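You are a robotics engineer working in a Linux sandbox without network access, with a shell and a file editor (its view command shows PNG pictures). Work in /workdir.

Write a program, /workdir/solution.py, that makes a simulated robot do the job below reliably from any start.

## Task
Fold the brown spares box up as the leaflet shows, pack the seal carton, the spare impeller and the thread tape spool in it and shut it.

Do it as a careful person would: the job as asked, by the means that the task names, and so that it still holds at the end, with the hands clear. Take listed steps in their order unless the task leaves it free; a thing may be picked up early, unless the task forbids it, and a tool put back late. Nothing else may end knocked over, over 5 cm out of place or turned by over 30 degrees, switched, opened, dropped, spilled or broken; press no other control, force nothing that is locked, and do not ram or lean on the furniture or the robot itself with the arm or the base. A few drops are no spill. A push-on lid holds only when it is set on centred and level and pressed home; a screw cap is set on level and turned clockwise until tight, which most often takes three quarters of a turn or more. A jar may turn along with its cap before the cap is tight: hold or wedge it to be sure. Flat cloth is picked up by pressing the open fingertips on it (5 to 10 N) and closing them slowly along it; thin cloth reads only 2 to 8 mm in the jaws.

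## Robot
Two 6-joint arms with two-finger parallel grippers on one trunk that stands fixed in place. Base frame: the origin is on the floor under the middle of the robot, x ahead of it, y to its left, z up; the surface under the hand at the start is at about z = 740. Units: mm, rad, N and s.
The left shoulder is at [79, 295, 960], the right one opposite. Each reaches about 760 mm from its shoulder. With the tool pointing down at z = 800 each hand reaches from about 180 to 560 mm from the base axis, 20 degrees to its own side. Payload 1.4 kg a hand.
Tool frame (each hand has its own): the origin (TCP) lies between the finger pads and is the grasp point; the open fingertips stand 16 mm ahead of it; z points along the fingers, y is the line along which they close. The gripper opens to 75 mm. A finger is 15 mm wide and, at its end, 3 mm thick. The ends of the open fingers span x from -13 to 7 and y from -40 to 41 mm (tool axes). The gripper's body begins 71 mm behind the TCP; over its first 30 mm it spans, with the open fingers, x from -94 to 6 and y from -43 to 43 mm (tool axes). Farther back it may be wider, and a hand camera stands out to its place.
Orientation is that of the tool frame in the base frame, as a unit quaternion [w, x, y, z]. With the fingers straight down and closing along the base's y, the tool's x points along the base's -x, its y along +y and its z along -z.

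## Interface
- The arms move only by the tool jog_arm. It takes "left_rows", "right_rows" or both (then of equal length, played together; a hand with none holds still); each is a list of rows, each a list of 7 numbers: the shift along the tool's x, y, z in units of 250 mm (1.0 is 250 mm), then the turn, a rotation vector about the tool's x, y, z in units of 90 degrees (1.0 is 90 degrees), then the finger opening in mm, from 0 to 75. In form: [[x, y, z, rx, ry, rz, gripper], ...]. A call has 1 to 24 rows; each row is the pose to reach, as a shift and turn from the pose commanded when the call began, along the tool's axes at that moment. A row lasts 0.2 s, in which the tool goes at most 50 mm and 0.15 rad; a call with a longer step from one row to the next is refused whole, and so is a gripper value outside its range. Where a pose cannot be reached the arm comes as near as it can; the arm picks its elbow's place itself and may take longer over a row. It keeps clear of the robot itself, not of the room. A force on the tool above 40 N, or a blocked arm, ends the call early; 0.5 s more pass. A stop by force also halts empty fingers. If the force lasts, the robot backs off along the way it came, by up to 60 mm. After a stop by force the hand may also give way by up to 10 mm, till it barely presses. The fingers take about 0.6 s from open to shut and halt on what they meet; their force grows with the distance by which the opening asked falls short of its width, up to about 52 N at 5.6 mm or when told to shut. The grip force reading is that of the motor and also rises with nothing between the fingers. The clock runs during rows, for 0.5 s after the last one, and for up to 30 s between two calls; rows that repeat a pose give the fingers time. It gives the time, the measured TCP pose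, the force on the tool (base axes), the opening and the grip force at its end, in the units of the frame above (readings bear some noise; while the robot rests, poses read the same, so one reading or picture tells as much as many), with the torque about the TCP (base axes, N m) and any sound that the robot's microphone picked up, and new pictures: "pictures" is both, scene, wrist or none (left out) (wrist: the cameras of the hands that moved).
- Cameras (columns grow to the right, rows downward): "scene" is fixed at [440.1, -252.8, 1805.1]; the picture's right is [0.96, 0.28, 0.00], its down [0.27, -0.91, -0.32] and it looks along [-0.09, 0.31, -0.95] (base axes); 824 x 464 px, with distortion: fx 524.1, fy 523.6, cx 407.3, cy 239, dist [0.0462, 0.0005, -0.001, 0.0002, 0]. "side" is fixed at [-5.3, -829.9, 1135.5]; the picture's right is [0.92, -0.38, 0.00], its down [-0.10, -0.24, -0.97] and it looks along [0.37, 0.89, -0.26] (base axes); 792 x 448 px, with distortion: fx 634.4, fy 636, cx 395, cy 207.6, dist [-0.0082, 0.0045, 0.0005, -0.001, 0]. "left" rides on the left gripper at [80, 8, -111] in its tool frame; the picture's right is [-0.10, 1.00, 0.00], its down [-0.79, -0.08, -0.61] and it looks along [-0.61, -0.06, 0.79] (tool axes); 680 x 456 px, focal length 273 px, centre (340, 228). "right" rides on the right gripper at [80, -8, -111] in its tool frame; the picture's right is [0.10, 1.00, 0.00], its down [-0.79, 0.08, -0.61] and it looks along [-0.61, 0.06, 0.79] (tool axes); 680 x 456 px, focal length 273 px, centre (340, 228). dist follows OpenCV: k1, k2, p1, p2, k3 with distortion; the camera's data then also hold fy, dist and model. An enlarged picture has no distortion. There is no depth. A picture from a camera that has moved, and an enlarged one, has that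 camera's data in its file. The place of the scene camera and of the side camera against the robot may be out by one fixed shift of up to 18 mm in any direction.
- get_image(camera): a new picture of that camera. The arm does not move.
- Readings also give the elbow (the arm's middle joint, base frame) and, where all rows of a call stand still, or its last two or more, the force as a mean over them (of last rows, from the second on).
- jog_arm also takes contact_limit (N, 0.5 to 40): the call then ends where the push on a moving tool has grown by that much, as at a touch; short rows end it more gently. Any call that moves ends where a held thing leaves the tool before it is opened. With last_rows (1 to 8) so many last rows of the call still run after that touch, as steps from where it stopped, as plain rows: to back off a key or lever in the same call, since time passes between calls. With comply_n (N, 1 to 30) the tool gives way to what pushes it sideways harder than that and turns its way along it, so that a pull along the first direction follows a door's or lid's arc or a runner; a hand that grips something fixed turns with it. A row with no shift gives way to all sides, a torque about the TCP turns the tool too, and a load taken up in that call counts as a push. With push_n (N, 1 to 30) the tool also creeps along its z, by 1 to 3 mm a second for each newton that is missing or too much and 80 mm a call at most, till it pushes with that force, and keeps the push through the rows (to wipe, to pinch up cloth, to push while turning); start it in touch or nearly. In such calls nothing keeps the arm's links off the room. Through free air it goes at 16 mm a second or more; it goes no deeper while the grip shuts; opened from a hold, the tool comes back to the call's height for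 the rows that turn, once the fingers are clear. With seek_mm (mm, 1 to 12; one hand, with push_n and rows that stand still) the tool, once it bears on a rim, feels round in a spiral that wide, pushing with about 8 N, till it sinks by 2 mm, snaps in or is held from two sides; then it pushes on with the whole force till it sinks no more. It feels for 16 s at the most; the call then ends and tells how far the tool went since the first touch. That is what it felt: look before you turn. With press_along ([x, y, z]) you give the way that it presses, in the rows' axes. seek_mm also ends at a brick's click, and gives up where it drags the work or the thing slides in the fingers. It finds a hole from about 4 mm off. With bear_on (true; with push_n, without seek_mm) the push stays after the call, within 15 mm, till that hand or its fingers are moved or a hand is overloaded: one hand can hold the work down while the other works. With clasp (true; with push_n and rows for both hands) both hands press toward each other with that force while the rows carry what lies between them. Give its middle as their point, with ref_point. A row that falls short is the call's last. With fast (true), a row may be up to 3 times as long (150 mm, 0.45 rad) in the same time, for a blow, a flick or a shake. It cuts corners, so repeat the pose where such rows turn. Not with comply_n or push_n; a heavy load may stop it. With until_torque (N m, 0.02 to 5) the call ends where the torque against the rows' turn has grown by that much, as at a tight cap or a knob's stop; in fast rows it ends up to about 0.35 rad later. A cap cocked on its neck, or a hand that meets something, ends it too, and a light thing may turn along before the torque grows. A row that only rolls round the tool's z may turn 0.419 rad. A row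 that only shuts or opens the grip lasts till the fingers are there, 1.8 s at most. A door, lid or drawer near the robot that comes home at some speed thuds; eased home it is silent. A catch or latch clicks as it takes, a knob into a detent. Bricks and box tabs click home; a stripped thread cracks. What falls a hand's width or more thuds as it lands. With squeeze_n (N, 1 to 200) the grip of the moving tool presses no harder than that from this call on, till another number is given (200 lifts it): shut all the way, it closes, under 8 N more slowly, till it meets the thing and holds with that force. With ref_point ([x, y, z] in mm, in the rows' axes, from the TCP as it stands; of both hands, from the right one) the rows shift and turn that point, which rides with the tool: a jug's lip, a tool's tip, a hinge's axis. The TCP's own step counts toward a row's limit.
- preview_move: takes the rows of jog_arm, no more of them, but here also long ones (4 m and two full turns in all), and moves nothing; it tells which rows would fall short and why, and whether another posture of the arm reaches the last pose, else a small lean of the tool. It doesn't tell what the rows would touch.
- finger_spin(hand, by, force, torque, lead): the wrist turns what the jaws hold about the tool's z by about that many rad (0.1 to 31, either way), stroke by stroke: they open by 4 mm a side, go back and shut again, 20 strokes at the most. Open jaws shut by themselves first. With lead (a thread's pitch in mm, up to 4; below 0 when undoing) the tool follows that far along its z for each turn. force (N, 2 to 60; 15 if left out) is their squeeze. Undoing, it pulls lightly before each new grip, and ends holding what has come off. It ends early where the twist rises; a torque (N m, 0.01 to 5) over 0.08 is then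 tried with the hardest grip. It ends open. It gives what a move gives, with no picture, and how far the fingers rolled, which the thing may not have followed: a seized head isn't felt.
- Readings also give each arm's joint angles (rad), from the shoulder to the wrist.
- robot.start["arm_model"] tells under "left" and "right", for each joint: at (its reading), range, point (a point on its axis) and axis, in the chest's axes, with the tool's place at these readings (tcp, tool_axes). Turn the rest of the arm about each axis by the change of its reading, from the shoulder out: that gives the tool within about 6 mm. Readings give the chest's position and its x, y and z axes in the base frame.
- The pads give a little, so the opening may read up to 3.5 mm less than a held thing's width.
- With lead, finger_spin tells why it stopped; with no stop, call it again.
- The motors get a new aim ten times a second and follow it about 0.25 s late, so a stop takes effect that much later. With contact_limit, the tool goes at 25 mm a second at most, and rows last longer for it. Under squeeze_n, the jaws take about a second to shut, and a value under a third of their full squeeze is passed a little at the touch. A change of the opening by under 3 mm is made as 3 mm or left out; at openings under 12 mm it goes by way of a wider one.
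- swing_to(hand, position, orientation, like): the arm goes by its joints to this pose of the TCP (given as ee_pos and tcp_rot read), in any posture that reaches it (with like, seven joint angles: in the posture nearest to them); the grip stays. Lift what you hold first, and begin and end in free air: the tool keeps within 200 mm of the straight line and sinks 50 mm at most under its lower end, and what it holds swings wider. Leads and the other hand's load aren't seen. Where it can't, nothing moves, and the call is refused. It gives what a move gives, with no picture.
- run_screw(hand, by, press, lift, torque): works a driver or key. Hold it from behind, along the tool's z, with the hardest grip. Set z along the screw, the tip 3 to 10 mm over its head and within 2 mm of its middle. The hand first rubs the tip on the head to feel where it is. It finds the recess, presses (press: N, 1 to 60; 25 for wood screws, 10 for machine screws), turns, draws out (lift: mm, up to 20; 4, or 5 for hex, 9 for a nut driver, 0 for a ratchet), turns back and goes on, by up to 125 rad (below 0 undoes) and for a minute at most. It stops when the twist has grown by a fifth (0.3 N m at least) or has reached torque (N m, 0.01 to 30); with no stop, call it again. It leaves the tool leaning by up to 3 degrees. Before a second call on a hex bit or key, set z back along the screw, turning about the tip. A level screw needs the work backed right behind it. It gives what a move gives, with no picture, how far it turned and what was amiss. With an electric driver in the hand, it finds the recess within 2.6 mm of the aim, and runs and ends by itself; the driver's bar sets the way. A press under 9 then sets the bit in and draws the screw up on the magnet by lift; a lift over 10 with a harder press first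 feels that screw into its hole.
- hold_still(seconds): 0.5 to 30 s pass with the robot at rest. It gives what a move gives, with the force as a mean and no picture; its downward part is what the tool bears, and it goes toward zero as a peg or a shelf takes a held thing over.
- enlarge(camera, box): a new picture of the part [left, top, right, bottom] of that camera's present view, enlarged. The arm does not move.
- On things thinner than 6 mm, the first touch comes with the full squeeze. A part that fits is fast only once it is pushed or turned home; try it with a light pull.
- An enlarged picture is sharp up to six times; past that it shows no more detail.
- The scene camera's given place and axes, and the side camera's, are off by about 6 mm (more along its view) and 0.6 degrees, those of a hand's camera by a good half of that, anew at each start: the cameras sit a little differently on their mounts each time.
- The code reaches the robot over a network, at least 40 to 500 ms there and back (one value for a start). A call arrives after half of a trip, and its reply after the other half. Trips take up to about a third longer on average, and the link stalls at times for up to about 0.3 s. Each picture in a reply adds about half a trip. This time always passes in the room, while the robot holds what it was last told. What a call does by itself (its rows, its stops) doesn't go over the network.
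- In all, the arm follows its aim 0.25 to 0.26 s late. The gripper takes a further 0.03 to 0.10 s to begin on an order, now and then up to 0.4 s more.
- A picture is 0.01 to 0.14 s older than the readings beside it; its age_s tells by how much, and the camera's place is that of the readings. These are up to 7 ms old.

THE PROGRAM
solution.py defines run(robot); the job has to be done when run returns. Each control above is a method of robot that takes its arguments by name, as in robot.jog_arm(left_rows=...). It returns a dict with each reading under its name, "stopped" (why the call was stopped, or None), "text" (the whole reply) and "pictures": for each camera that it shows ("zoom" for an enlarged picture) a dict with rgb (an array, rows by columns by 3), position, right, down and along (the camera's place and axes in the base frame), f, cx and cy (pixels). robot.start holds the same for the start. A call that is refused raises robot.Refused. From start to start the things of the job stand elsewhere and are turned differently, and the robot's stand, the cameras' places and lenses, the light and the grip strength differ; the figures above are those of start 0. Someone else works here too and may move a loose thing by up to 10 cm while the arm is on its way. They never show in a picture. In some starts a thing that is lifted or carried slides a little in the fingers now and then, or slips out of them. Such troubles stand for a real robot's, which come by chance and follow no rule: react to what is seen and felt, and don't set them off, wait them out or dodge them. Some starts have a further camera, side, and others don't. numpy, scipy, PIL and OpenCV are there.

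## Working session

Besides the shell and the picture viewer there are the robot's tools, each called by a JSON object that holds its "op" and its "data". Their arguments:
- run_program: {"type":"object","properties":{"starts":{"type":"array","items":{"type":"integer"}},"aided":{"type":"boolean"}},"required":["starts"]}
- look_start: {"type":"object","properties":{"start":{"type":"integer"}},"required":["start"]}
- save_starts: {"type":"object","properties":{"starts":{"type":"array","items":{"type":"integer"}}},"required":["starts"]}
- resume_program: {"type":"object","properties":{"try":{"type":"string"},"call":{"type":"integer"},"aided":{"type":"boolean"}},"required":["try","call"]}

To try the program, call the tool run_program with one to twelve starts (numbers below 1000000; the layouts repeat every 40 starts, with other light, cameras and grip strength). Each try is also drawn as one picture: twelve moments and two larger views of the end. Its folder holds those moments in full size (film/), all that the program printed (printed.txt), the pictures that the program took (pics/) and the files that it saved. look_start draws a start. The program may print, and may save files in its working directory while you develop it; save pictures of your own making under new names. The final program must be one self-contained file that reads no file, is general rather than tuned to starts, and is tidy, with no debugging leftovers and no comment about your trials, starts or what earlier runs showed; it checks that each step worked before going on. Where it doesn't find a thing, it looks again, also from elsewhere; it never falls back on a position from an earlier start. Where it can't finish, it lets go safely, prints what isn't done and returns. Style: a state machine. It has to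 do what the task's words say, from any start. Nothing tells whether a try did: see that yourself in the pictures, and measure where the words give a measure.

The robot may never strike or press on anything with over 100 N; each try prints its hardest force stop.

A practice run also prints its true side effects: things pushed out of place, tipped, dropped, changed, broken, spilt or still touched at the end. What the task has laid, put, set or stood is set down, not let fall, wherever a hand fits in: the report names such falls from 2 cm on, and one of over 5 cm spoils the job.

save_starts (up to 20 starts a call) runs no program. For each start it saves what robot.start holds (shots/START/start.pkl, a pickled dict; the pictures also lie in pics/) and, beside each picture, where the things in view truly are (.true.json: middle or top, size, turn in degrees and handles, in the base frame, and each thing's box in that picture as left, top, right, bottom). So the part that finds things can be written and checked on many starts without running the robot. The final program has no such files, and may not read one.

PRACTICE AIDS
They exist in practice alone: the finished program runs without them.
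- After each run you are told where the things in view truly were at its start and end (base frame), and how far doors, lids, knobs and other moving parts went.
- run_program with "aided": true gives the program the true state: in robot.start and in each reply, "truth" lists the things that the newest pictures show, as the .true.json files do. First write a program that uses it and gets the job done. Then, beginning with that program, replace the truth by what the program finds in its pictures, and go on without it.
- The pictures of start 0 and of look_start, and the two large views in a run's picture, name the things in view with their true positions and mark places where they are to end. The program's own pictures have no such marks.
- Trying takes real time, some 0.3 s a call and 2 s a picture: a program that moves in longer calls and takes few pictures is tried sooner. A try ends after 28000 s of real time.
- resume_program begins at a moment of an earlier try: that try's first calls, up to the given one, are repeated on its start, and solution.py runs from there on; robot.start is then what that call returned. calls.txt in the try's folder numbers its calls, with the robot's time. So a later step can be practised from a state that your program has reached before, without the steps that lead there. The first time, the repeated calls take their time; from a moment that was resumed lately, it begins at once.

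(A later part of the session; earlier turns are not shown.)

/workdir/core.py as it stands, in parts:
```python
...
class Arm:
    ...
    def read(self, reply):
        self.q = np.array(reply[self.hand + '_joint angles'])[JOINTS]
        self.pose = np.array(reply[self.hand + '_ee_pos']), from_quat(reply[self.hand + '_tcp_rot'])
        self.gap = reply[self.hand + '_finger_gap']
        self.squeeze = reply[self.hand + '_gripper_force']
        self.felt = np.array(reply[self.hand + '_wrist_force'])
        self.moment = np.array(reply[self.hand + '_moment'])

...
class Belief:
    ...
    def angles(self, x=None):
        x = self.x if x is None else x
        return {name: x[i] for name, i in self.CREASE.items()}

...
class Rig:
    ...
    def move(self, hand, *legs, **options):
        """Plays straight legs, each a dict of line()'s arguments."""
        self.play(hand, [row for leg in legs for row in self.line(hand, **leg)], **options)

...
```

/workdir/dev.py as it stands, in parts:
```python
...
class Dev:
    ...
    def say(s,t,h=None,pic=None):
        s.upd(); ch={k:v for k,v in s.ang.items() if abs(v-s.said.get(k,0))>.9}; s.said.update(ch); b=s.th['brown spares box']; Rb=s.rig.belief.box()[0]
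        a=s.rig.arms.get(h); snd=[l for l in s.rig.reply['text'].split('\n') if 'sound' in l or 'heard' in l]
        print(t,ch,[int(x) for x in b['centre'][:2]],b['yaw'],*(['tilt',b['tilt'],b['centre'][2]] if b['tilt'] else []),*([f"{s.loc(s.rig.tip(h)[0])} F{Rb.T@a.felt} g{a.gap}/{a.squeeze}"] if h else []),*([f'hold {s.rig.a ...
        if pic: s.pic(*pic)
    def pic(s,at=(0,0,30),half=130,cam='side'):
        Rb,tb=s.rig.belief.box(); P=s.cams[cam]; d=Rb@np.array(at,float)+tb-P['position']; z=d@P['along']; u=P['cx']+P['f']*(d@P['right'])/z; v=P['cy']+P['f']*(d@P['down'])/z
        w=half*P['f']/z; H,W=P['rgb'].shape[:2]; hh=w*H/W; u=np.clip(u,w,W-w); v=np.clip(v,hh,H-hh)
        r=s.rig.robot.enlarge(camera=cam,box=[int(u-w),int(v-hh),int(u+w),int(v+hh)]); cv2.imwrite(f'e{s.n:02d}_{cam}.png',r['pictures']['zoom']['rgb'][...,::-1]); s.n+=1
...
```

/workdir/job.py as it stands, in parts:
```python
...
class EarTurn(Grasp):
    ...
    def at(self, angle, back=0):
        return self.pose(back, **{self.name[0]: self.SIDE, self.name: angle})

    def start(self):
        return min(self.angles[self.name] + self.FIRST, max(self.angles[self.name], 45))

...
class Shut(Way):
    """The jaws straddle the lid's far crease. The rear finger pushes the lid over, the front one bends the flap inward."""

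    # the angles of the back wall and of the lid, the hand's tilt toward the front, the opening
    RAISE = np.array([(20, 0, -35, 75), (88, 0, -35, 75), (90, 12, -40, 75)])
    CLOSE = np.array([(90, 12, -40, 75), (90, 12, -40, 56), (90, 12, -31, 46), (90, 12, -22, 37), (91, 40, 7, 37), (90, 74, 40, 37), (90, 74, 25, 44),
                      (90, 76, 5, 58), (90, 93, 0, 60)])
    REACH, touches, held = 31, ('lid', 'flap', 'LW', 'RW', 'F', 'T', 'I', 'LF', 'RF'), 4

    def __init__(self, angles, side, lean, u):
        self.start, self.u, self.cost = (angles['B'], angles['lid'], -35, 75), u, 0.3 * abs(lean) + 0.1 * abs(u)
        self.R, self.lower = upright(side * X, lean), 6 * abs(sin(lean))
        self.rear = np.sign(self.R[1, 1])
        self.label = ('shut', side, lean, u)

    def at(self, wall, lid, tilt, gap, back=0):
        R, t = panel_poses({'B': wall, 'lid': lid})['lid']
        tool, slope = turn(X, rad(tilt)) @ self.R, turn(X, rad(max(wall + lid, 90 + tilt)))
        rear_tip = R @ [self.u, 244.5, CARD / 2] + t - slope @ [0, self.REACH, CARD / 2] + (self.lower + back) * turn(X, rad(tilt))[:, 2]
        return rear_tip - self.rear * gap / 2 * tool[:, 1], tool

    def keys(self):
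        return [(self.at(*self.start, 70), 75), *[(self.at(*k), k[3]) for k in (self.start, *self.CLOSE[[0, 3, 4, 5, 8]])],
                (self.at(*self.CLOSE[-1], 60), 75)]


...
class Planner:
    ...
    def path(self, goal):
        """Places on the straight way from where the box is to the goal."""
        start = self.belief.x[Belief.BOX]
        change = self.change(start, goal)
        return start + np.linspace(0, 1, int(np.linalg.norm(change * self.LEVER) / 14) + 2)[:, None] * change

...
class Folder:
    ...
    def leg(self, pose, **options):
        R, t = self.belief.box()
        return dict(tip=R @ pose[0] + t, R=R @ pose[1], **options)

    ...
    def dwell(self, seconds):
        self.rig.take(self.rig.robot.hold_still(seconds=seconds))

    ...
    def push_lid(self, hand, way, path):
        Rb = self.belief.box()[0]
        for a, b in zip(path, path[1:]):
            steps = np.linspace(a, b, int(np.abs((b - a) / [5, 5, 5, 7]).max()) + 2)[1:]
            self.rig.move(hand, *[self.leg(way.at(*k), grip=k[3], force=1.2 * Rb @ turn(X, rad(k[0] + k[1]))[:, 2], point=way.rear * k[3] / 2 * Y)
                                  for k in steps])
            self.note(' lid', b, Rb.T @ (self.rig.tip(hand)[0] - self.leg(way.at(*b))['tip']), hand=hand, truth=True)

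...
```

```bash
cd /workdir; sed -n 400,790p job.py; cat solution.py jd.py dev.py sv.py dry.py
```

```text
        return np.where(room > 16, cost[:-1], np.inf), before

    def station(self, ways, holding, wanted):
        """A route to the nearest place at which one of the ways can be taken, or None."""
        cost, before = self.routes()
        order = np.argsort(cost)[:np.isfinite(cost).sum()]
        failed = np.full((1, 3), 1e4)
        for cells in np.array_split(order, len(order) // 1000 + 1):
            good = np.zeros(len(cells), bool)
            for hand in HANDS:
                works = self.reaches(hand, ways, self.grid[cells], wanted)
                left = np.flatnonzero(works.any(0))
                held = not holding or np.array([way.holds for way in ways]) @ self.reaches(other(hand), holding, self.grid[cells[left]], wanted)
                good[left] |= (works[:, left] & held).any(0)
            for cell in cells[good]:
                if len(failed) > 60 or np.linalg.norm(self.change(self.grid[cell], failed) * self.LEVER, axis=1).min() < 38:
                    continue
                if self.at(self.grid[cell], ways, holding, wanted):
                    route = [cell]
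                    while before[route[0]] < len(self.grid):
                        route.insert(0, before[route[0]])
                    return self.grid[route]
                failed = np.vstack([failed, self.grid[cell]])
        return None

    def path(self, goal):
        """Places on the straight way from where the box is to the goal."""
        start = self.belief.x[Belief.BOX]
        change = self.change(start, goal)
        return start + np.linspace(0, 1, int(np.linalg.norm(change * self.LEVER) / 14) + 2)[:, None] * change

    def carrier(self, route):
        """The farthest place of a route to which one hand can slide the box, with that hand and its hold."""
        angles = self.belief.angles()
        holding = self.clear_of_box([Grasp(name, angles, flip, lean) for name in self.standing_sides() for flip in (1, -1)
                                     for lean in (-30, -15, 0, 15, 30)] or holds(('base', 25)))
        for goal in route[::-1]:
            path = self.path(goal)
            room = self.free(path)
            if len(route) > 1 and room.min() < min(room[0] - 5, 12):
                continue
            tried = [(way.penalty - min(100 * self.joints(hand, way, path)[1].min(), 30), hand, way) for hand in HANDS
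                     for way, good in zip(holding, self.reaches(hand, holding, path[::-1][::2], .08)) if good.all()]
            for _, hand, way in sorted(tried, key=lambda entry: entry[0])[:12]:
                trees = self.things, cKDTree(self.resting[other(hand)])
                q, slack = self.joints(hand, way, path)
                if slack.min() > .08 and min(self.rig.clearance(hand, k, way.GAP, trees, False) for k in q[::3, 1]) > 12:
                    return goal, hand, way
        raise Trouble('neither hand can slide the box')


# ---------------------------------------------------------------- the steps

class Folder:
    """Folds the box."""

    def __init__(self, rig):
        self.rig, self.belief, self.planner = rig, rig.belief, Planner(rig)

    def note(self, *args, **options):
        pass

    def leg(self, pose, **options):
        R, t = self.belief.box()
        return dict(tip=R @ pose[0] + t, R=R @ pose[1], **options)

    def approach(self, hand, pose, grip):
        """Goes to a pose by the box and looks at it from there."""
        self.rig.travel(hand, **self.leg(pose), grip=grip)
        before = self.belief.x[Belief.BOX].copy()
        self.check(hand)
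        if np.linalg.norm(self.planner.change(before, self.belief.x[Belief.BOX]) * Planner.LEVER) > 22:
            raise Trouble('the box has been moved')

    def check(self, hand, guesses=({},)):
        found = self.rig.look(hand, guesses)
        if not found:
            raise Trouble('the box does not look as expected')
        return found

    def park(self, hand):
        tip, R = self.planner.rest[hand]
        if np.linalg.norm(self.rig.tip(hand)[0] - tip) > 40:
            self.rig.travel(hand, tip, R, 75)

    def dwell(self, seconds):
        self.rig.take(self.rig.robot.hold_still(seconds=seconds))

    def has_card(self, hand):
        return 1 < self.rig.arms[hand].gap < 5

    def prepare(self, ways, holding=()):
        """Chooses how to do a step, having first slid the box to where it can be done."""
        planner = self.planner
        planner.map_room()
        ways, holding = planner.clear_of_box(ways), planner.clear_of_box(holding)
        planner.pair(ways, holding)
        for count in range(7):
            choice = planner.at(self.belief.x[Belief.BOX], ways, holding, .07 if count else .12)
            if choice:
                self.note('plan', choice[0], choice[1].label, choice[2] and choice[2].label)
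                self.park(other(choice[0]))
                return choice
            routes = (planner.station(ways, holding, wanted) for wanted in (.22, .14, .09))
            route = next((route for route in routes if route is not None), None)
            if route is None:
                break
            self.slide(*planner.carrier(route))
        raise Trouble('there is no place at which the hands reach the box')

    def slide(self, goal, hand, way):
        """Slides the box over the bench: by a standing side, or under two fingertips while it is flat."""
        rig, by_side = self.rig, isinstance(way, Grasp)
        self.note('slide', hand, way.label, goal[:2], deg(goal[2]))
        self.park(other(hand))
        if by_side:
            self.approach(hand, way.pose(40), way.GAP)
            way.angles = self.belief.angles()
            rig.move(hand, self.leg(way.pose(), step=10), dict(grip=0, rows=5))
            if not self.has_card(hand):
                raise Trouble('the side is not between the fingers')
        else:
            self.hold(hand, way, 5)
        rows, path = [], self.planner.path(goal)
        force = 0 * Z if by_side else 2 * unit([*(path[-1] - path[0])[:2], 0]) - 5 * Z
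        for place in path[1:]:
            self.belief.x[Belief.BOX] = place
            rows += rig.line(hand, **self.leg(way.pose()), force=force)
        rig.play(hand, rows)
        if by_side:
            rig.move(hand, dict(rows=2), dict(grip=30, rows=4), self.leg(way.pose(45)), dict(grip=75, rows=2))
        else:
            rig.move(hand, dict(rows=2), dict(force=-2 * Z, rows=4))
            self.let_go(hand, way)
        self.measure(hand)

    def hold(self, hand, way, press=12):
        self.approach(hand, way.pose(30), way.GAP)
        self.rig.move(hand, self.leg(way.pose(6)), self.leg(way.pose(-2), step=3))
        self.rig.move(hand, self.leg(way.pose(), force=-press * Z))

    def let_go(self, hand, way):
        self.rig.move(hand, dict(force=0 * Z), self.leg(way.pose(30)))

    def measure(self, hand, spread=8, otherwise=(), **expected):
        """Looks how far the creases stand after a step that may also have nudged the box."""
        self.belief.expect(spread, **expected)
        self.belief.box_nudged()
        found = self.check(hand, [{}, *otherwise])
        self.note(' seen', {n: f'{self.belief.angles()[n]:.0f}+-{self.belief.spread(n):.1f}' for n in expected}, f'fit {found:.2f}', truth=True)

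    def pinch(self, hand, way):
        """Lifts the edge of a flat panel so that it stays off the bench."""
        rig, arm, width, tilt = self.rig, self.rig.arms[hand], way.width, -4
        middle = width + 5 - 37.5

        def tilting_moment():
            moment = arm.moment - np.cross(TIP * arm.pose[1][:, 2] / 1000, arm.felt)
            return -moment @ self.belief.box()[0] @ way.axis

        def rolled(tilt, gap):
            pose = way.pose(middle - gap / 2, 3, tilt, -gap / 2)
            return self.leg(pose, force=-7 / max(np.hypot(*pose[1][:2, 2]), .44) * Z, point=-way.outer * gap / 2 * Y)

        self.approach(hand, way.pose(middle, 30, tilt), 75)
        rig.move(hand, self.leg(way.pose(middle, 8, tilt)), self.leg(way.pose(middle, -1.5, tilt), step=3))
        rig.move(hand, self.leg(way.pose(middle, 1, tilt), force=-16 * Z))
        for count in range(16):     # until both fingertips bear
            outer_bears = tilting_moment() <= -.3
            if count and not outer_bears:
                break
            tilt += .5 if outer_bears else -2
            rig.move(hand, self.leg(way.pose(middle, 1, tilt), rows=2))
        if tilting_moment() > .1:
            tilt -= .5
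            rig.move(hand, self.leg(way.pose(middle, 1, tilt), rows=2))
        rig.move(hand, dict(grip=width + 14, force=-10 * Z, rows=2))
        rig.move(hand, dict(grip=width + 9, rows=2))
        rig.move(hand, dict(grip=width - 8, rows=8), squeeze_n=14)
        gap, gaps, level = arm.gap, [arm.gap], tilt
        for goal in (20, 32, Pinch.TILT):
            rig.move(hand, *[rolled(t, gap) for t in between(tilt, goal, 4)])
            tilt = goal
            gaps.append(arm.gap)
            if arm.gap < width - 7:
                break
        else:
            self.dwell(6)
        self.note('pinched', level, count, gaps, truth=True)
        rig.move(hand, *[rolled(t, gap) for t in between(tilt, 20, 5)])
        arm.grip = arm.gap
        rig.move(hand, dict(grip=75, force=0 * Z, rows=3), self.leg(way.pose(middle - gap / 2, 25, 15, -37)),
                 self.leg(way.pose(5, 45, 5, -37)), squeeze_n=200)
        self.measure(hand, **{way.name: 18})

    def swing(self, hand, way):
        """Takes a lifted panel by its faces and bends it so far that it stays nearly upright."""
        rig, tilt = self.rig, way.TILT
        angle = self.belief.angles()[way.name]
        edge_x, edge_w = way.width * cos(angle), way.width * sin(angle)
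        depth = min((edge_w - 5) / cos(tilt), 20)
        top = way.top if depth > 10 else 75       # a shallow hold only serves to raise the edge further
        x, w, radius = edge_x + depth * sin(tilt), edge_w - depth * cos(tilt), way.width - depth

        def outer_tip(x, w, **options):
            return self.leg(way.pose(x, w, tilt, 16), **options)

        self.approach(hand, way.pose(x + 22, edge_w + 20, tilt, 16), 32)
        rig.move(hand, outer_tip(x + 10, w + 4, step=8), outer_tip(x + 6, w, step=4))
        rig.settle(hand, 1.5)
        rig.move(hand, outer_tip(x - 1, w, step=3))
        rig.settle(hand)
        rig.move(hand, dict(grip=0, rows=5), squeeze_n=10)
        rig.move(hand, self.leg(way.polar(radius - 1, 90 + tilt), step=4), dict(rows=2), squeeze_n=200)
        angle, held = 90 + tilt, self.has_card(hand)
        if held:
            rig.move(hand, *[self.leg(way.polar(radius, a), force=-np.interp(a, [100, 130], [3, 6]) * Z)
                             for a in between(angle, top, 4)])
            self.dwell(12 if top > 120 else 5)
            self.note(' held', depth, hand=hand, truth=True)
            angle = max(springs_back_to(top), 90 + tilt)
            rig.move(hand, *[self.leg(way.polar(radius, a), force=0 * Z) for a in between(top, angle, 4)])
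        rig.move(hand, dict(grip=24, rows=4), self.leg(way.polar(way.width + 15, angle)), self.leg(way.viewing(), grip=75))
        if held and way.name in 'LR' and top == way.FULL:      # the ears have rubbed on the walls beside them
            self.belief.expect(4, **{way.name + ear: -11 for ear in 'FB'})
        self.measure(hand, 6, [{way.name: a} for a in (20, 40, 62)], **{way.name: springs_back_to(top) if held else 20})

    def lift_edge(self, hand, way):
        for _ in range(5):
            if way.width * sin(self.belief.angles()[way.name]) > 12.5:
                return
            self.pinch(hand, way)
        raise Trouble(f'the edge of panel {way.name} does not come up')

    def stand(self, names):
        """Stands up whichever of these panels is handiest; the first side may only be raised enough to turn the box by."""
        angles, tops = self.belief.angles(), [Swing.FULL] + [Swing.PART] * (not self.planner.standing_sides())
        hand, way, _ = self.prepare([(Swing if angles[name] > 17 else Stand)(name, side, lean, top) for name in names
                                     for side in (1, -1) for lean in (-12, 0, 12, 25, 35)
                                     for top in ([Swing.FLAP] if name == 'flap' else tops)])
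        self.lift_edge(hand, way)
        self.swing(hand, way)

    def turn_an_ear(self, names):
        angles = self.belief.angles()
        spots = [('lid', 150), ('lid', 205)] + ([('F', -85), ('I', -150)] if angles['I'] < 5 else [('B', 100)])
        hand, way, hold = self.prepare([EarTurn(name, angles, flip, lean) for name in names for flip in (1, -1)
                                        for lean in (-12, 0, 12)], holds(*spots))
        self.park(hand)
        self.hold(other(hand), hold)
        self.turn_ear(hand, way)
        self.let_go(other(hand), hold)
        return way.name

    def turn_ear(self, hand, way):
        rig, side = self.rig, way.name[0]
        self.approach(hand, way.first(40), 62)
        way.angles = self.belief.angles()
        start, rest = way.start(), springs_back_to(way.TOP)
        rig.move(hand, self.leg(way.first(), step=10), dict(grip=0, rows=7))
        rig.move(hand, self.leg(way.at(start), rows=2), *[self.leg(way.at(a)) for a in between(start, way.TOP, 5)])
        self.dwell(12)
        self.note(' turned', hand=hand, truth=True)
        rig.move(hand, *[self.leg(way.at(a)) for a in between(way.TOP, rest, 5)])
        rig.move(hand, dict(grip=24, rows=4), self.leg(way.at(rest, 40)), dict(grip=75, rows=2))
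        self.measure(hand, 3, **{way.name: rest, side: way.SIDE})

    def push_along(self, hand, way, path):
        rig = self.rig
        rig.move(hand, self.leg(way.at(*path[0, :4], 12)[0], step=8), self.leg(way.at(*path[0, :4])[0], step=4))
        inward = self.belief.box()[0] @ Y
        for a, b in zip(path, path[1:]):
            rig.move(hand, *[self.leg(way.at(*k[:4])[0], grip=k[3], force=k[4] * inward - k[5] * Z, point=-way.outer * k[3] / 2 * Y)
                             for k in np.linspace(a, b, 6)[1:]])
            self.note(' roll', b, self.belief.box()[0].T @ (rig.tip(hand)[0] - self.leg(way.at(*b[:4])[0])['tip']), hand=hand, truth=True)

    def raise_wall(self, hand, way):
        rig, path = self.rig, way.RISE.copy()
        self.approach(hand, way.at(0, 45, *path[0, 2:4], 25)[0], 0)
        path[0, 1] = self.belief.angles()['T'] + self.belief.angles()['I']
        self.push_along(hand, way, path)
        self.dwell(6)
        rig.move(hand, self.leg(way.at(65, 30, -15, 0)[0], force=0 * Z, step=8), self.leg(way.at(50, 22, -15, 0, 15)[0], step=8),
                 self.leg(way.deep(52, 22, 80)), dict(grip=75, rows=2))
        self.belief.expect(1.5, T=2)
        self.measure(hand, F=50, I=22)

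    def break_top(self, hand, way):
        rig, angles = self.rig, self.belief.angles()
        wall, top = angles['F'], angles['T'] + .88 * angles['I']
        self.approach(hand, way.deep(wall, top, 80), 40)
< truncated lines 292-307 >
...), self.belief.angles()
        path[0, :2] = angles['F'], angles['T'] + angles['I']
        self.approach(hand, way.at(*path[0, :4], 30)[0], 0)
        self.push_along(hand, way, path)
        self.rig.move(hand, self.leg(way.pose(2.5, 7, 0, 18), grip=36, step=3), dict(force=0 * Z, rows=2))
        self.note(' down', hand=hand, truth=True)
        self.rig.move(hand, self.leg(way.pose(2.5, 7, 0, 6), grip=12, rows=10))
        self.note(' shut', hand=hand, truth=True)

    def roll(self):
        hand, way, hold = self.prepare([Roll(side, lean) for side in (1, -1) for lean in (0, 10)], holds(('B', 100), ('lid', 150)))
        self.park(hand)
        self.hold(other(hand), hold)
        return hand, way, hold

    def grasp_wall(self, hand, way):
        self.approach(hand, way.pose(45), way.GAP)
        self.rig.move(hand, self.leg(way.pose(), step=10), dict(grip=0, rows=5))
        if not 6 < self.rig.arms[hand].gap < 14:
            raise Trouble('the front wall is not between the fingers')
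        self.rig.move(hand, self.leg(way.pose(), force=-5 * Z))

    def release_wall(self, hand, way):
        self.rig.move(hand, dict(force=0 * Z), dict(grip=26, rows=4), self.leg(way.pose(32), step=12))

    def lift_lid(self):
        rig, angles = self.rig, self.belief.angles()
        hand, way, hold = self.prepare([Lift(name, angles, flip, lean) for name in ('LW', 'RW') for flip in (1, -1)
                                        for lean in (-35, -20, 0, 20, 35)], wall_grasps())
        self.park(hand)
        self.grasp_wall(other(hand), hold)
        self.approach(hand, way.pose(40), way.GAP)
        way.angles, rest = self.belief.angles(), springs_back_to(way.TOP)
        rig.move(hand, self.leg(way.pose(), step=10), dict(grip=0, rows=5))
        if not self.has_card(hand):
            raise Trouble('the wing is not between the fingers')
        rig.move(hand, *[self.leg(way.pose(B=a, lid=0)) for a in between(way.angles['B'], way.TOP, 4)])
        self.dwell(10)
        self.note(' lifted', hand=hand, truth=True)
        rig.move(hand, *[self.leg(way.pose(B=a, lid=0)) for a in between(way.TOP, rest, 4)])
        rig.move(hand, dict(grip=24, rows=4), self.leg(way.pose(40, B=rest)), dict(grip=75, rows=2))
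        self.release_wall(other(hand), hold)
        self.measure(hand, B=rest, lid=0)

    def push_lid(self, hand, way, path):
        Rb = self.belief.box()[0]
        for a, b in zip(path, path[1:]):
            steps = np.linspace(a, b, int(np.abs((b - a) / [5, 5, 5, 7]).max()) + 2)[1:]
            self.rig.move(hand, *[self.leg(way.at(*k), grip=k[3], force=1.2 * Rb @ turn(X, rad(k[0] + k[1]))[:, 2], point=way.rear * k[3] / 2 * Y)
                                  for k in steps])
            self.note(' lid', b, Rb.T @ (self.rig.tip(hand)[0] - self.leg(way.at(*b))['tip']), hand=hand, truth=True)

    def shut(self):
        rig, angles = self.rig, self.belief.angles()
        hand, way, hold = self.prepare([Shut(angles, side, lean, u) for side in (1, -1) for u in (-25, 0, 25) for lean in (-12, 0, 12, 25)], wall_grasps())
        self.park(hand)
        self.grasp_wall(other(hand), hold)
        self.approach(hand, way.at(*way.start, 70), 75)
        angles = self.belief.angles()
        start = np.array([angles['B'], angles['lid'], -35, 75])
        rig.move(hand, self.leg(way.at(*start - [3, 0, 0, 0]), step=10))
        self.push_lid(hand, way, [start, *way.RAISE[1:]])
        self.dwell(5)
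        self.push_lid(hand, way, way.CLOSE[:4])
        self.release_wall(other(hand), hold)
        self.park(other(hand))
        self.note(' alone', hand=hand, truth=True)
        self.save('alone')
        self.push_lid(hand, way, way.CLOSE[3:])
        rig.move(hand, self.leg(way.at(*way.CLOSE[-1]), force=-8 * Z))
        self.note(' pressed', hand=hand, truth=True)
        self.dwell(15)
        rig.move(hand, dict(force=0 * Z, rows=3), self.leg(way.at(*way.CLOSE[-1], 12), step=2))
        self.note(' off', hand=hand, truth=True)
        rig.move(hand, self.leg(way.at(*way.CLOSE[-1], 60), step=4))
        self.note(' off', hand=hand, truth=True)
import sys; sys.path.insert(0,'/workdir')
from jd import *
def run(robot):
    r,d,f=start(robot,'rolled'); B=r.belief; B.expect(.5,F=89.6,T=81,I=98.4)
    a=r.arms['left']; a.command=a.pose; a.aim=None
    f.planner.rest['right']=(np.array([400,-470,880.]),upright(-X))
    for i in range(8):
        left=[n for n in('RW','LW','flap') if B.angles()[n]<(64 if n=='flap' else 78)]
        if not left: break
        f.stand(left)
    d.save('wings')
    f.lift_lid(); d.save('lifted')
    note=f.note
    def n2(*a,**k):
        note(*a,**k)
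        if a[0] in(' lid',' alone',' pressed',' off'): d.pic((0,10,100),170)
    f.note=n2
    f.shut(); d.pic((0,0,50),150,'scene'); f.dwell(10); d.say('end')
import sys; sys.path.insert(0,'/workdir')
from dev import *
import job,time
from job import *
def start(robot,name=None,layout=10):
    r,d=begin(robot,name); f=Folder(r)
    def note(*a,hand=None,truth=False):
        t=' '.join(str(round(x,2) if isinstance(x,float) else x) for x in a)
        d.say(t,hand) if truth else print(t)
    f.note=note; f.save=d.save
    if name is None:
        for h in HANDS: r.look(h)
        import json; n=layout; e,L=pickle.load(open('/workdir/state/env.pkl','rb'))[n]; r.obstacles['leaflet']=L; r.edge=e
    f.planner.edge=r.edge
    return r,d,f
from core import *
import pickle
np.set_printoptions(precision=1,suppress=True,linewidth=200)
SH={'left side':'L','right side':'R','front wall':'F','wall top':'T','inner wall':'I','back wall':'B','lid':'lid','lid flap':'flap','left front ear':'LF','right front ear':'RF','left back ear':'LB','right back ear':'RB','left lid wing':'LW','right lid wing':'RW'}
def things(r):
    t=r['truth']; t=t['things'] if isinstance(t,dict) else t
    return {x['name']:x for x in t}
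class Dev:
    """truth helpers"""
    def __init__(s,rig): s.rig=rig; s.ang={}; s.said={}; s.n=0; s.th={}; s.cams={}; s.upd()
    def upd(s):
        for cam in('scene','side'):
            try: r=s.rig.robot.get_image(camera=cam)
            except Exception: continue
            s.cams[cam]=r['pictures'][cam]; d=things(r); s.th.update(d)
            for n,x in d.items():
                if 'now' in x and n[17:] in SH: s.ang[SH[n[17:]]]=round(x['now'],1)
    def loc(s,p): Rb,tb=s.rig.belief.box(); return Rb.T@(p-tb)
    def say(s,t,h=None,pic=None):
        s.upd(); ch={k:v for k,v in s.ang.items() if abs(v-s.said.get(k,0))>.9}; s.said.update(ch); b=s.th['brown spares box']; Rb=s.rig.belief.box()[0]
        a=s.rig.arms.get(h); snd=[l for l in s.rig.reply['text'].split('\n') if 'sound' in l or 'heard' in l]
        print(t,ch,[int(x) for x in b['centre'][:2]],b['yaw'],*(['tilt',b['tilt'],b['centre'][2]] if b['tilt'] else []),*([f"{s.loc(s.rig.tip(h)[0])} F{Rb.T@a.felt} g{a.gap}/{a.squeeze}"] if h else []),*([f'hold {s.rig.arms[other(h)].felt[2]}'] if h and s.rig.arms[other(h)].force.any() else []))
        if pic: s.pic(*pic)
    def pic(s,at=(0,0,30),half=130,cam='side'):
        Rb,tb=s.rig.belief.box(); P=s.cams[cam]; d=Rb@np.array(at,float)+tb-P['position']; z=d@P['along']; u=P['cx']+P['f']*(d@P['right'])/z; v=P['cy']+P['f']*(d@P['down'])/z
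        w=half*P['f']/z; H,W=P['rgb'].shape[:2]; hh=w*H/W; u=np.clip(u,w,W-w); v=np.clip(v,hh,H-hh)
        r=s.rig.robot.enlarge(camera=cam,box=[int(u-w),int(v-hh),int(u+w),int(v+hh)]); cv2.imwrite(f'e{s.n:02d}_{cam}.png',r['pictures']['zoom']['rgb'][...,::-1]); s.n+=1
    def fit(s,v=None):
        v=v or s.rig.last_view; im=np.clip(v.rgb[...,::-1]*(110/v.rgb.mean())**.7,0,255).astype('u1'); im[v.hidden>0]//=2
        if hasattr(v,'fit'):
            for u,g in zip(*v.fit[1:]): cv2.circle(im,tuple(u.round().astype(int).tolist()),1,(0,255,255) if g else (0,0,255),-1)
        cv2.imwrite(f'e{s.n:02d}_fit.png',im); s.n+=1
    def seed(s):
        b=s.th['brown spares box']; B=s.rig.belief; B.renew(B.BOX,[*b['centre'][:2],rad(b['yaw'])],[2,2,.01]); B.expect(.5,**s.ang)
        for n in('seal carton','spare impeller','thread tape spool'):
            if n in s.th: s.rig.obstacles[n]=shell([-28,-28,-12],[28,28,12])+s.th[n]['centre']
    def leaflet(s,c,yaw): P=shell([-210,-96,-133],[210,96,133],8); P=np.array([(x,-96+192*t,-133+266*t) for x in range(-210,211,14) for t in np.linspace(0,1,24)]); s.rig.obstacles['leaflet']=P@turn(Z,rad(yaw)).T+c
    def save(s,name):
        r=s.rig; print('SAVE',name,'call',r.robot.n); rob=r.robot; r.robot=None; lv=r.__dict__.pop('last_view',None); rp=r.reply; r.reply={k:v for k,v in rp.items() if k!='pictures'}
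        pickle.dump((r,rob.n,s.ang,s.th,s.said),open(f'/workdir/state/{name}.pkl','wb')); r.robot=rob; r.last_view=lv
class Count:
    def __init__(s,robot,n=0): s.robot=robot; s.n=n; s.start=robot.start; s.Refused=robot.Refused
    def __getattr__(s,k):
        f=getattr(s.robot,k)
        def g(**kw):
            s.n+=1; r=f(**kw)
            odd=[l for l in r.get('text','').split('\n') if l and not l.startswith(('left_','right_','chest','time','left joints','right joints'))] if k not in('get_image','enlarge') and type(s.robot).__name__!='Fake' else []
            if odd: print('  #',s.n,' | '.join(odd)[:260])
            return r
        return g
def begin(robot,name=None):
    DUMP[0]=type(robot).__name__!='Fake'
    if name is None:
        r=Rig(Count(robot)); d=Dev(r); d.seed(); return r,d
    r,n,ang,th,said=pickle.load(open(f'/workdir/state/{name}.pkl','rb')); r.robot=Count(robot,n); r.__dict__.setdefault('clicks',0)
    for a in r.arms.values(): a.__dict__.setdefault('trim',np.zeros(6)); a.__dict__.setdefault('exact',False)
    if type(robot).__name__=='Fake':
        for h,a in r.arms.items(): robot.cmd[h]=a.command; robot.q[h]=a.q; robot.g[h]=a.gap
    d=Dev(r); d.ang={**ang,**d.ang}; d.th={**th,**d.th}; d.said=said; return r,d

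_see=Belief.see_box; _n=[0]
def see_box(self,view,*a,**k):
    before=pickle.dumps(self); f=_see(self,view,*a,**k)
    if DUMP[0] and getattr(view,'dumped',0)==0:
        view.dumped=1; v=object.__new__(View); v.__dict__={k:x for k,x in view.__dict__.items() if k not in('brown','red','light','blue','card','fit')}
        pickle.dump((before,v,f),open(f'look{_n[0]:03d}{"" if f else "X"}.pkl','wb')); _n[0]+=1
    return f
DUMP=[False]; Belief.see_box=see_box
def load_look(fn):
    b,v,f=pickle.load(open(fn,'rb')); w=View(dict(rgb=v.rgb,right=v.axes[0],down=v.axes[1],along=v.axes[2],position=v.place,f=1,cx=0,cy=0),v.camera); w.__dict__.update(v.__dict__); remask(w); return pickle.loads(b),w,f
def draw(v):
    im=np.clip(v.rgb[...,::-1]*(110/v.rgb.mean())**.7,0,255).astype('u1'); im[v.hidden>0]//=2
    if hasattr(v,'fit'):
        for u,g in zip(*v.fit[1:]): cv2.circle(im,tuple(u.round().astype(int).tolist()),1,(0,255,255) if g else (0,0,255),-1)
    return im

def remask(v,gap=None):
    pass

_settle=Rig.settle
def settle(self,hand,*a,**k):
    arm=self.arms[hand]; n=self.robot.n; e=lambda: self.tip(hand)[0]-arm.chain.tip(self.aim(hand))[0]
    e0=e(); _settle(self,hand,*a,**k)
    if DUMP[0]: print('  settle',e0,'->',e(),self.robot.n-n,'calls; trim',arm.trim*1e3)
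Rig.settle=settle
from core import *

LEAFLET = np.array([(x, 192 * t, 265 * t) for x in range(-210, 211, 14) for t in np.linspace(0, 1, 24)])


def bench_colour(view, belief):
    """Redness, blueness and brightness of the bench round the box."""
    ring = np.array([(r * np.cos(a), r * np.sin(a), 0) for r in (190, 240, 290) for a in np.arange(0, 6.28, .05)]) + belief.box()[1]
    u, v = np.clip(view.pixels(ring, *belief.camera(view)), 0, np.array(view.red.shape[::-1]) - 1).astype(int).T
    colours = np.c_[view.red[v, u], view.blue[v, u], view.light[v, u]][(view.hidden[v, u] == 0) & (view.card[v, u] < 0)]
    greenest = np.argsort(colours[:, 0] + colours[:, 1])
    return np.median(colours[greenest[:len(greenest) // 2]], 0)


def find_edge(view, belief, colour):
    """The x of the bench's front edge."""
    xs = np.arange(40, 500, 3.)
    ground = np.stack(np.meshgrid(xs, np.arange(-300, 400, 8.), BENCH), -1)[:, :, 0]
    where = view.pixels(ground, *belief.camera(view)).transpose(2, 0, 1)[::-1]
    alike = (np.hypot(view.red - colour[0], view.blue - colour[1]) < .065) & (abs(view.light - colour[2]) < .6)
    evidence = np.where((view.card > 0) | (view.hidden > 0), 0, 2. * alike - 1)
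    profile = map_coordinates(evidence, where, order=0).mean(0)
    return xs[np.argmax(np.cumsum(profile[::-1])[::-1])]


def find_leaflet(view, belief, colour):
    """Points on the leaflet, which leans back from its foot."""
    evidence = np.clip((view.light - colour[2] + 3 * (view.red - colour[0]) - .27) / .1, -1, 1) * (view.card < 0)
    rim = [(x, 192 * t, 265 * t) for x in (-232, 232) for t in np.linspace(0, 1, 12)] + [(x, -20, 0) for x in range(-210, 211, 14)]
    place, score = view.match(evidence, LEAFLET[::7], rim, np.array([640, 150, -np.pi / 2]), (200, 360, rad(48)), (20, 5), *belief.camera(view))
    return LEAFLET @ turn(Z, place[2]).T + [*place[:2], BENCH], place, score
import sys,pickle,json,runpy,os,io,contextlib
from dev import *
class Fake:
    Refused=RuntimeError
    def __init__(s,n):
        s.start=pickle.load(open(f'/workdir/shots/{n}/start.pkl','rb')); s.start['truth']=json.load(open(f'/workdir/shots/{n}/pics/000_scene.true.json'))['things']; s.start['stopped']=None
        s.k={h:Chain(s.start,h) for h in HANDS}; s.q={h:s.k[h].q0.copy() for h in s.k}; s.cmd={h:s.k[h].links(s.q[h])[:2] for h in s.k}; s.g={h:75 for h in s.k}; s.n=0
    def rep(s):
        r=dict(s.start); r['pictures']=dict(r['pictures'],zoom=r['pictures']['scene']); s.n+=1
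        for h in s.k:
            p,R=s.k[h].links(s.q[h])[:2]; r[h+'_ee_pos']=p; r[h+'_tcp_rot']=np.roll(Rotation.from_matrix(R).as_quat(),1); r[h+'_joint angles']=np.insert(s.q[h],2,0); r[h+'_finger_gap']=s.g[h]
        return r
    def jog_arm(s,**k):
        for h in s.k:
            p0,R0=s.cmd[h]; prev=np.zeros(7)
            for r in k.get(h+'_rows',[]):
                r=np.array(r)
                assert np.linalg.norm(r[:3]-prev[:3])*250<50 and np.linalg.norm(log_rot(exp_rot(r[3:6]*np.pi/2)@exp_rot(prev[3:6]*np.pi/2).T))<.15, ('step',h,r-prev)
                prev=r; s.cmd[h]=p,R=(p0+R0@r[:3]*250,R0@exp_rot(r[3:6]*np.pi/2)); q=s.k[h].solve(p+16*R[:,2],R,0); assert q is not None,('reach',h,p,s.q[h]); s.q[h]=q; s.g[h]=max(r[6],7)
        return s.rep()
    def __getattr__(s,n): return lambda **k: s.rep()
if __name__=='__main__':
    os.makedirs('/tmp/dry',exist_ok=True); os.chdir('/tmp/dry'); Rig.look=lambda s,h,*a,**k: 1; import job; job.Folder.has_card=lambda *a:True; Dev.fit=Dev.say=Dev.save=Dev.pic=lambda *a,**k:None
    f=io.StringIO(); F=Fake(int(sys.argv[1]))
    try:
        with contextlib.redirect_stdout(f): runpy.run_path('/workdir/solution.py')['run'](F)
    finally: print('calls',F.n,[l[:700] for l in f.getvalue().split('\n') if len(sys.argv)>2 or 'TROUBLE' in l or l.startswith('no')])
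```

```bash
cd /workdir; sed -n 686,712p job.py; cat runs/069_start10/printed.txt | tail -50; ls runs/069_start10; cat mont.py
```

```text
    def break_top(self, hand, way):
        rig, angles = self.rig, self.belief.angles()
        wall, top = angles['F'], angles['T'] + .88 * angles['I']
        self.approach(hand, way.deep(wall, top, 80), 40)
        rig.move(hand, self.leg(way.deep(wall, top), step=10), dict(grip=0, rows=6))
        self.note(' deep', self.belief.box()[0].T @ (rig.tip(hand)[0] - self.leg(way.deep(wall, top))['tip']), hand=hand, truth=True)
        for a, b in ((0, .33), (.33, .66), (.66, 1)):
            legs = []
            for s in between(a, b, .05):
                w, t = wall + s * (way.LOW - wall), top + s * (way.TOP - top)
                legs.append(self.leg(way.deep(w, t), force=min(2 + 10 * s, 6) * self.belief.box()[0] @ (sin(w) * way.out - cos(w) * Z)))
            rig.move(hand, *legs)
            self.note(' top', w, t, self.belief.box()[0].T @ (rig.tip(hand)[0] - legs[-1]['tip']), hand=hand, truth=True)
        self.dwell(10)
        self.note(' top', hand=hand, truth=True)
        rig.move(hand, self.leg(way.deep(25, 60), force=0 * Z, step=3), dict(grip=36, rows=4), self.leg(way.deep(25, 62, 80)), dict(grip=75, rows=2))
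        self.measure(hand, F=28, T=55, I=12)

    def tuck(self, hand, way):
        path, angles = way.TUCK.copy(), self.belief.angles()
        path[0, :2] = angles['F'], angles['T'] + angles['I']
        self.approach(hand, way.at(*path[0, :4], 30)[0], 0)
        self.push_along(hand, way, path)
        self.rig.move(hand, self.leg(way.pose(2.5, 7, 0, 18), grip=36, step=3), dict(force=0 * Z, rows=2))
        self.note(' down', hand=hand, truth=True)
        self.rig.move(hand, self.leg(way.pose(2.5, 7, 0, 6), grip=12, rows=10))
pinched -3.0 2 [45.2, 44.0, 43.6, 42.4] {'flap': 49.2, 'RB': 86.9} [387, 35] 6.0
 seen {'flap': '24+-1.4'} fit 0.99 {'flap': 22.4} [388, 33] 6.0
  settle [ 0.  -0.  -0.9] -> [ 0.  -0.  -0.9] 0 calls; trim [0. 0. 0. 0. 0. 0.]
  settle [-1.5 -0.1 -0.9] -> [-0.2  0.5 -0. ] 2 calls; trim [-2.  -5.  -1.4 -1.8  0.   0. ]
 held 15.33 {'flap': 122.0} [389, 26] 5.0 [  4.8 220.3  30.3] F[-1.2 -0.3  7.3] g2.8/9.8
 seen {'flap': '73+-0.7'} fit 1.00 {'flap': 72.0} [391, 35] 6.0
slide left ('L', 1, 0) [420.  40.] 25.87
 seen {} fit 0.94 {} [424, 36] 26.0
plan left ('RW', -1, 12, 0, 149) None
pinched -2.0 4 [40.0, 39.8, 39.8, 39.8] {'LB': 86.8, 'RW': 48.8} [423, 34] 27.0
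 seen {'RW': '20+-1.2'} fit 0.99 {'RW': 20.0} [423, 34] 27.0
  settle [-1.3  1.  -1.9] -> [-0.5 -0.4 -0.1] 1 calls; trim [ 0.  -9.9  7.1 -7.6 -3.1  0. ]
  settle [-0.1 -0.1 -0.2] -> [-0.1 -0.1 -0.2] 0 calls; trim [ 0.  -9.9  7.1 -7.6 -3.1  0. ]
 held 11.55 {'RW': 150.2} [421, 33] 26.0 [ 51.  194.7  23.2] F[ 0.4 -1.1  6.4] g2.0/52.3
 seen {'RW': '91+-0.7'} fit 0.99 {'RW': 89.5} [424, 37] 27.0
slide right ('L', 1, 0) [520. -80.] 36.59
 seen {} fit 0.97 {} [524, -84] 37.0
plan left ('LW', 1, 12, 0, 149) None
pinched -2.5 3 [43.8, 42.4, 42.4, 42.4] {'LW': 48.3} [524, -85] 37.0
 seen {'LW': '20+-1.1'} fit 0.92 {'LW': 19.8} [526, -84] 36.0
  settle [-0.4  1.3  1. ] -> [ 0.1  0.4 -0.8] 1 calls; trim [ 0.   7.1 -6.2  0.9  0.   0. ]
  settle [-0.3 -0.3 -1.1] -> [ 0.9 -1.2  0.8] 6 calls; trim [-2.2  3.  -7.1  3.8  0.   0. ]
 held 11.52 {'LW': 148.2} [534, -75] 37.0 [-45.2 195.1  21.5] F[ 0.2 -0.   5.7] g2.0/52.0
 seen {'LW': '90+-0.8'} fit 0.99 {'LW': 88.5} [524, -83] 36.0
SAVE wings call 541
slide right ('L', -1, 0) [340.  80.] 375.62
 seen {} fit 0.98 {} [350, 74] 16.0
plan left ('RW', 1, 35) ('wall', -45, -1, 18)
 lifted {'B': 52.1, 'lid': 7.4, 'RW': 91.1} [350, 72] 17.0 tilt 1 743.0 [ 81.4 114.1 127. ] F[-0.1  2.4  0. ] g2.0/52.5 hold 4.8
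 seen {'B': '23+-1.1', 'lid': '-2+-1.4'} fit 0.98 {'lid': -0.2, 'RW': 89.7} [350, 72] 17.0
SAVE lifted call 570
slide left ('L', 1, 0) [380.  80.] 356.17
 seen {} fit 0.96 {'B': 21.7} [385, 76] -3.0
plan left ('shut', -1, 25, -25) ('wall', 0, -1, 0)
 lid [ 88   0 -35  75] [ 0.8 -0.4  0.6] {'B': 82.6, 'lid': 7.9} [385, 79] -3.0 tilt 1 743.0 [-24.2  43.5 172.5] F[-1.   1.7 -1. ] g74.8/0.3 hold 6.9
 lid [ 90  12 -40  75] [ 0.7 -0.2 -0.4] {'B': 90.4, 'lid': 11.0} [385, 79] -3.0 tilt 1 742.0 [-24.3  21.6 172.4] F[-0.2  0.8  2.3] g74.8/0.7 hold 7.2
 lid [ 90  12 -40  56] [ 0.4 -0.6 -0. ] {} [385, 79] -3.0 [-24.6  28.5 166.7] F[-0.5  2.2  0.8] g56.2/0.4 hold 8.4
 lid [ 90  12 -31  46] [ 0.9 -3.5  2.2] {'lid': 13.5, 'flap': 84.2} [385, 79] -3.0 [-24.1  26.9 163. ] F[-2.   1.3  0.5] g45.6/0.0 hold 7.9
 lid [ 90  12 -22  37] [ 1.7 -5.9  3.7] {'lid': 15.2, 'flap': 100.2} [385, 79] -3.0 [-23.3  26.8 159.8] F[-0.9  1.8  0.9] g35.2/0.7 hold 6.9
 alone {'LB': 90.0, 'RB': 90.0} [385, 78] -3.0 [-23.6  26.7 158.8] F[-1.7  1.8  1.2] g35.2/0.4
SAVE alone call 615
 lid [91 40  7 37] [ 2.9 -6.1  3.3] {'lid': 42.1} [386, 76] -2.0 [-22.1 -18.4 130.5] F[-0.8  2.7  0.4] g35.6/1.6
 lid [90 74 40 37] [ 4.7 -4.6 13. ] {'lid': 67.7, 'I': 97.5} [386, 76] -2.0 [-20.3 -41.8  86.4] F[-1.5  1.4  5.2] g35.8/2.8
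 lid [90 74 25 44] [3.3 0.2 8.6] {'B': 85.6, 'lid': 73.0, 'flap': 92.3, 'T': 81.8} [386, 77] -2.0 [-21.7 -42.2  84.9] F[ 0.9 -3.1  5.4] g44.4/0.6
 lid [90 76  5 58] [2.3 5.1 9.2] {} [386, 77] -2.0 [-22.7 -46.4  89.5] F[-0.9 -0.8  6.2] g58.0/0.7
 lid [90 93  0 60] [ 2.1  6.8 33.8] {'T': 85.3, 'I': 93.9} [386, 77] -2.0 [-22.9 -48.6  89.7] F[-6.3 -0.5 21.7] g61.2/0.7
 pressed {'T': 88.2, 'I': 91.0} [386, 77] -2.0 [-23.7 -48.1  87.1] F[-7.   0.2 27.2] g61.2/0.8
 off {'T': 91.7, 'I': 87.6} [387, 77] -2.0 [-21.8 -48.2  90.1] F[-4.5  1.5 10.9] g61.2/1.1
 off {'B': 83.5, 'lid': 61.5, 'flap': 72.5} [383, 64] 1.0 [-25.1 -50.4 112.8] F[-0.5  1.3 -0.9] g61.2/0.3
end {'LB': 89.1} [384, 63] 2.0
calls.txt
e00_side.png
e01_side.png
e02_side.png
e03_side.png
e04_side.png
e05_side.png
e06_side.png
e07_side.png
e08_side.png
e09_side.png
e10_side.png
e11_side.png
e12_side.png
e13_side.png
e14_scene.png
film
film.png
look000.pkl
look001.pkl
look002.pkl
look003.pkl
look004.pkl
look005.pkl
look006.pkl
look007.pkl
look008.pkl
look009.pkl
look010.pkl
look011.pkl
look012.pkl
look013.pkl
look014.pkl
look015.pkl
look016.pkl
look017.pkl
look018.pkl
look019.pkl
look020.pkl
look021.pkl
look022.pkl
look023.pkl
look024.pkl
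pics
printed.txt
solution.py
import sys,glob,cv2,numpy as np
d=sorted(glob.glob('runs/*'))[-1] if sys.argv[1]=='-' else glob.glob('runs/'+sys.argv[1]+'*')[0]
cols=int(sys.argv[2]); W=1560//cols; ims=[]
for pat in sys.argv[3:]:
    for f in sorted(glob.glob(d+'/'+pat+'.png')):
        i=cv2.imread(f); i=cv2.resize(i,(W,int(W*.57)),interpolation=cv2.INTER_AREA)
        i=np.clip(i*(110/max(60,i.mean()))**.7,0,255).astype('u1')
        cv2.putText(i,f.split('/')[-1][:-4],(3,14),0,.5,(0,255,255)); ims.append(i)
while len(ims)%cols: ims.append(0*ims[0])
cv2.imwrite('m.png',np.vstack([np.hstack(ims[i:i+cols]) for i in range(0,len(ims),cols)]))
```

View /workdir/start0/pics/000_scene.png

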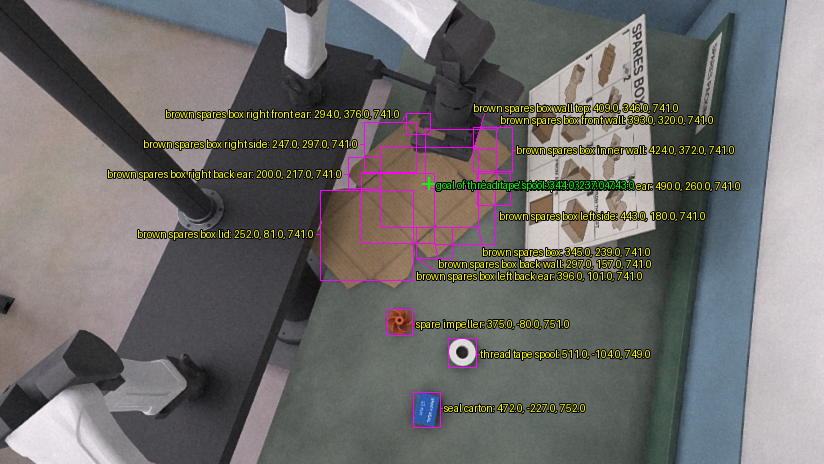

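```bash
cd /workdir
python - <<'E'
s=open('job.py').read()
s=s.replace("(90, 12, -22, 37), (91, 40, 7, 37), (90, 74, 40, 37), (90, 74, 25, 44),","(90, 12, -20, 32), (90, 40, 9, 32), (89, 74, 40, 32), (90, 74, 25, 44),")
open('job.py','w').write(s)
E
cat > solution.py <<'E'
import sys; sys.path.insert(0,'/workdir')
from jd import *
def run(robot):
    r,d,f=start(robot,'alone'); B=r.belief
    way=Shut(B.angles(),-1,25,-25); hand='left'; rig=r; self=f
    note=f.note
    def n2(*a,**k):
        note(*a,**k)
        if a[0] in(' lid',' alone',' pressed',' off'): d.pic((0,10,80),150)
    f.note=n2
    f.push_lid(hand,way,[np.array([90,12,-22,37]),*way.CLOSE[3:]])
    rig.move(hand, self.leg(way.at(*way.CLOSE[-1]), force=-8 * Z))
    self.note(' pressed', hand=hand, truth=True)
    self.dwell(15)
    rig.move(hand, dict(force=0 * Z, rows=3), self.leg(way.at(*way.CLOSE[-1], 12), step=2))
    self.note(' off', hand=hand, truth=True)
    rig.move(hand, self.leg(way.at(*way.CLOSE[-1], 90), step=4))
    self.note(' off', hand=hand, truth=True)
    d.pic((0,0,50),150,'scene'); f.dwell(10); d.say('end')
E
python dry.py 10 v
```

```text
calls 13 ['']
```

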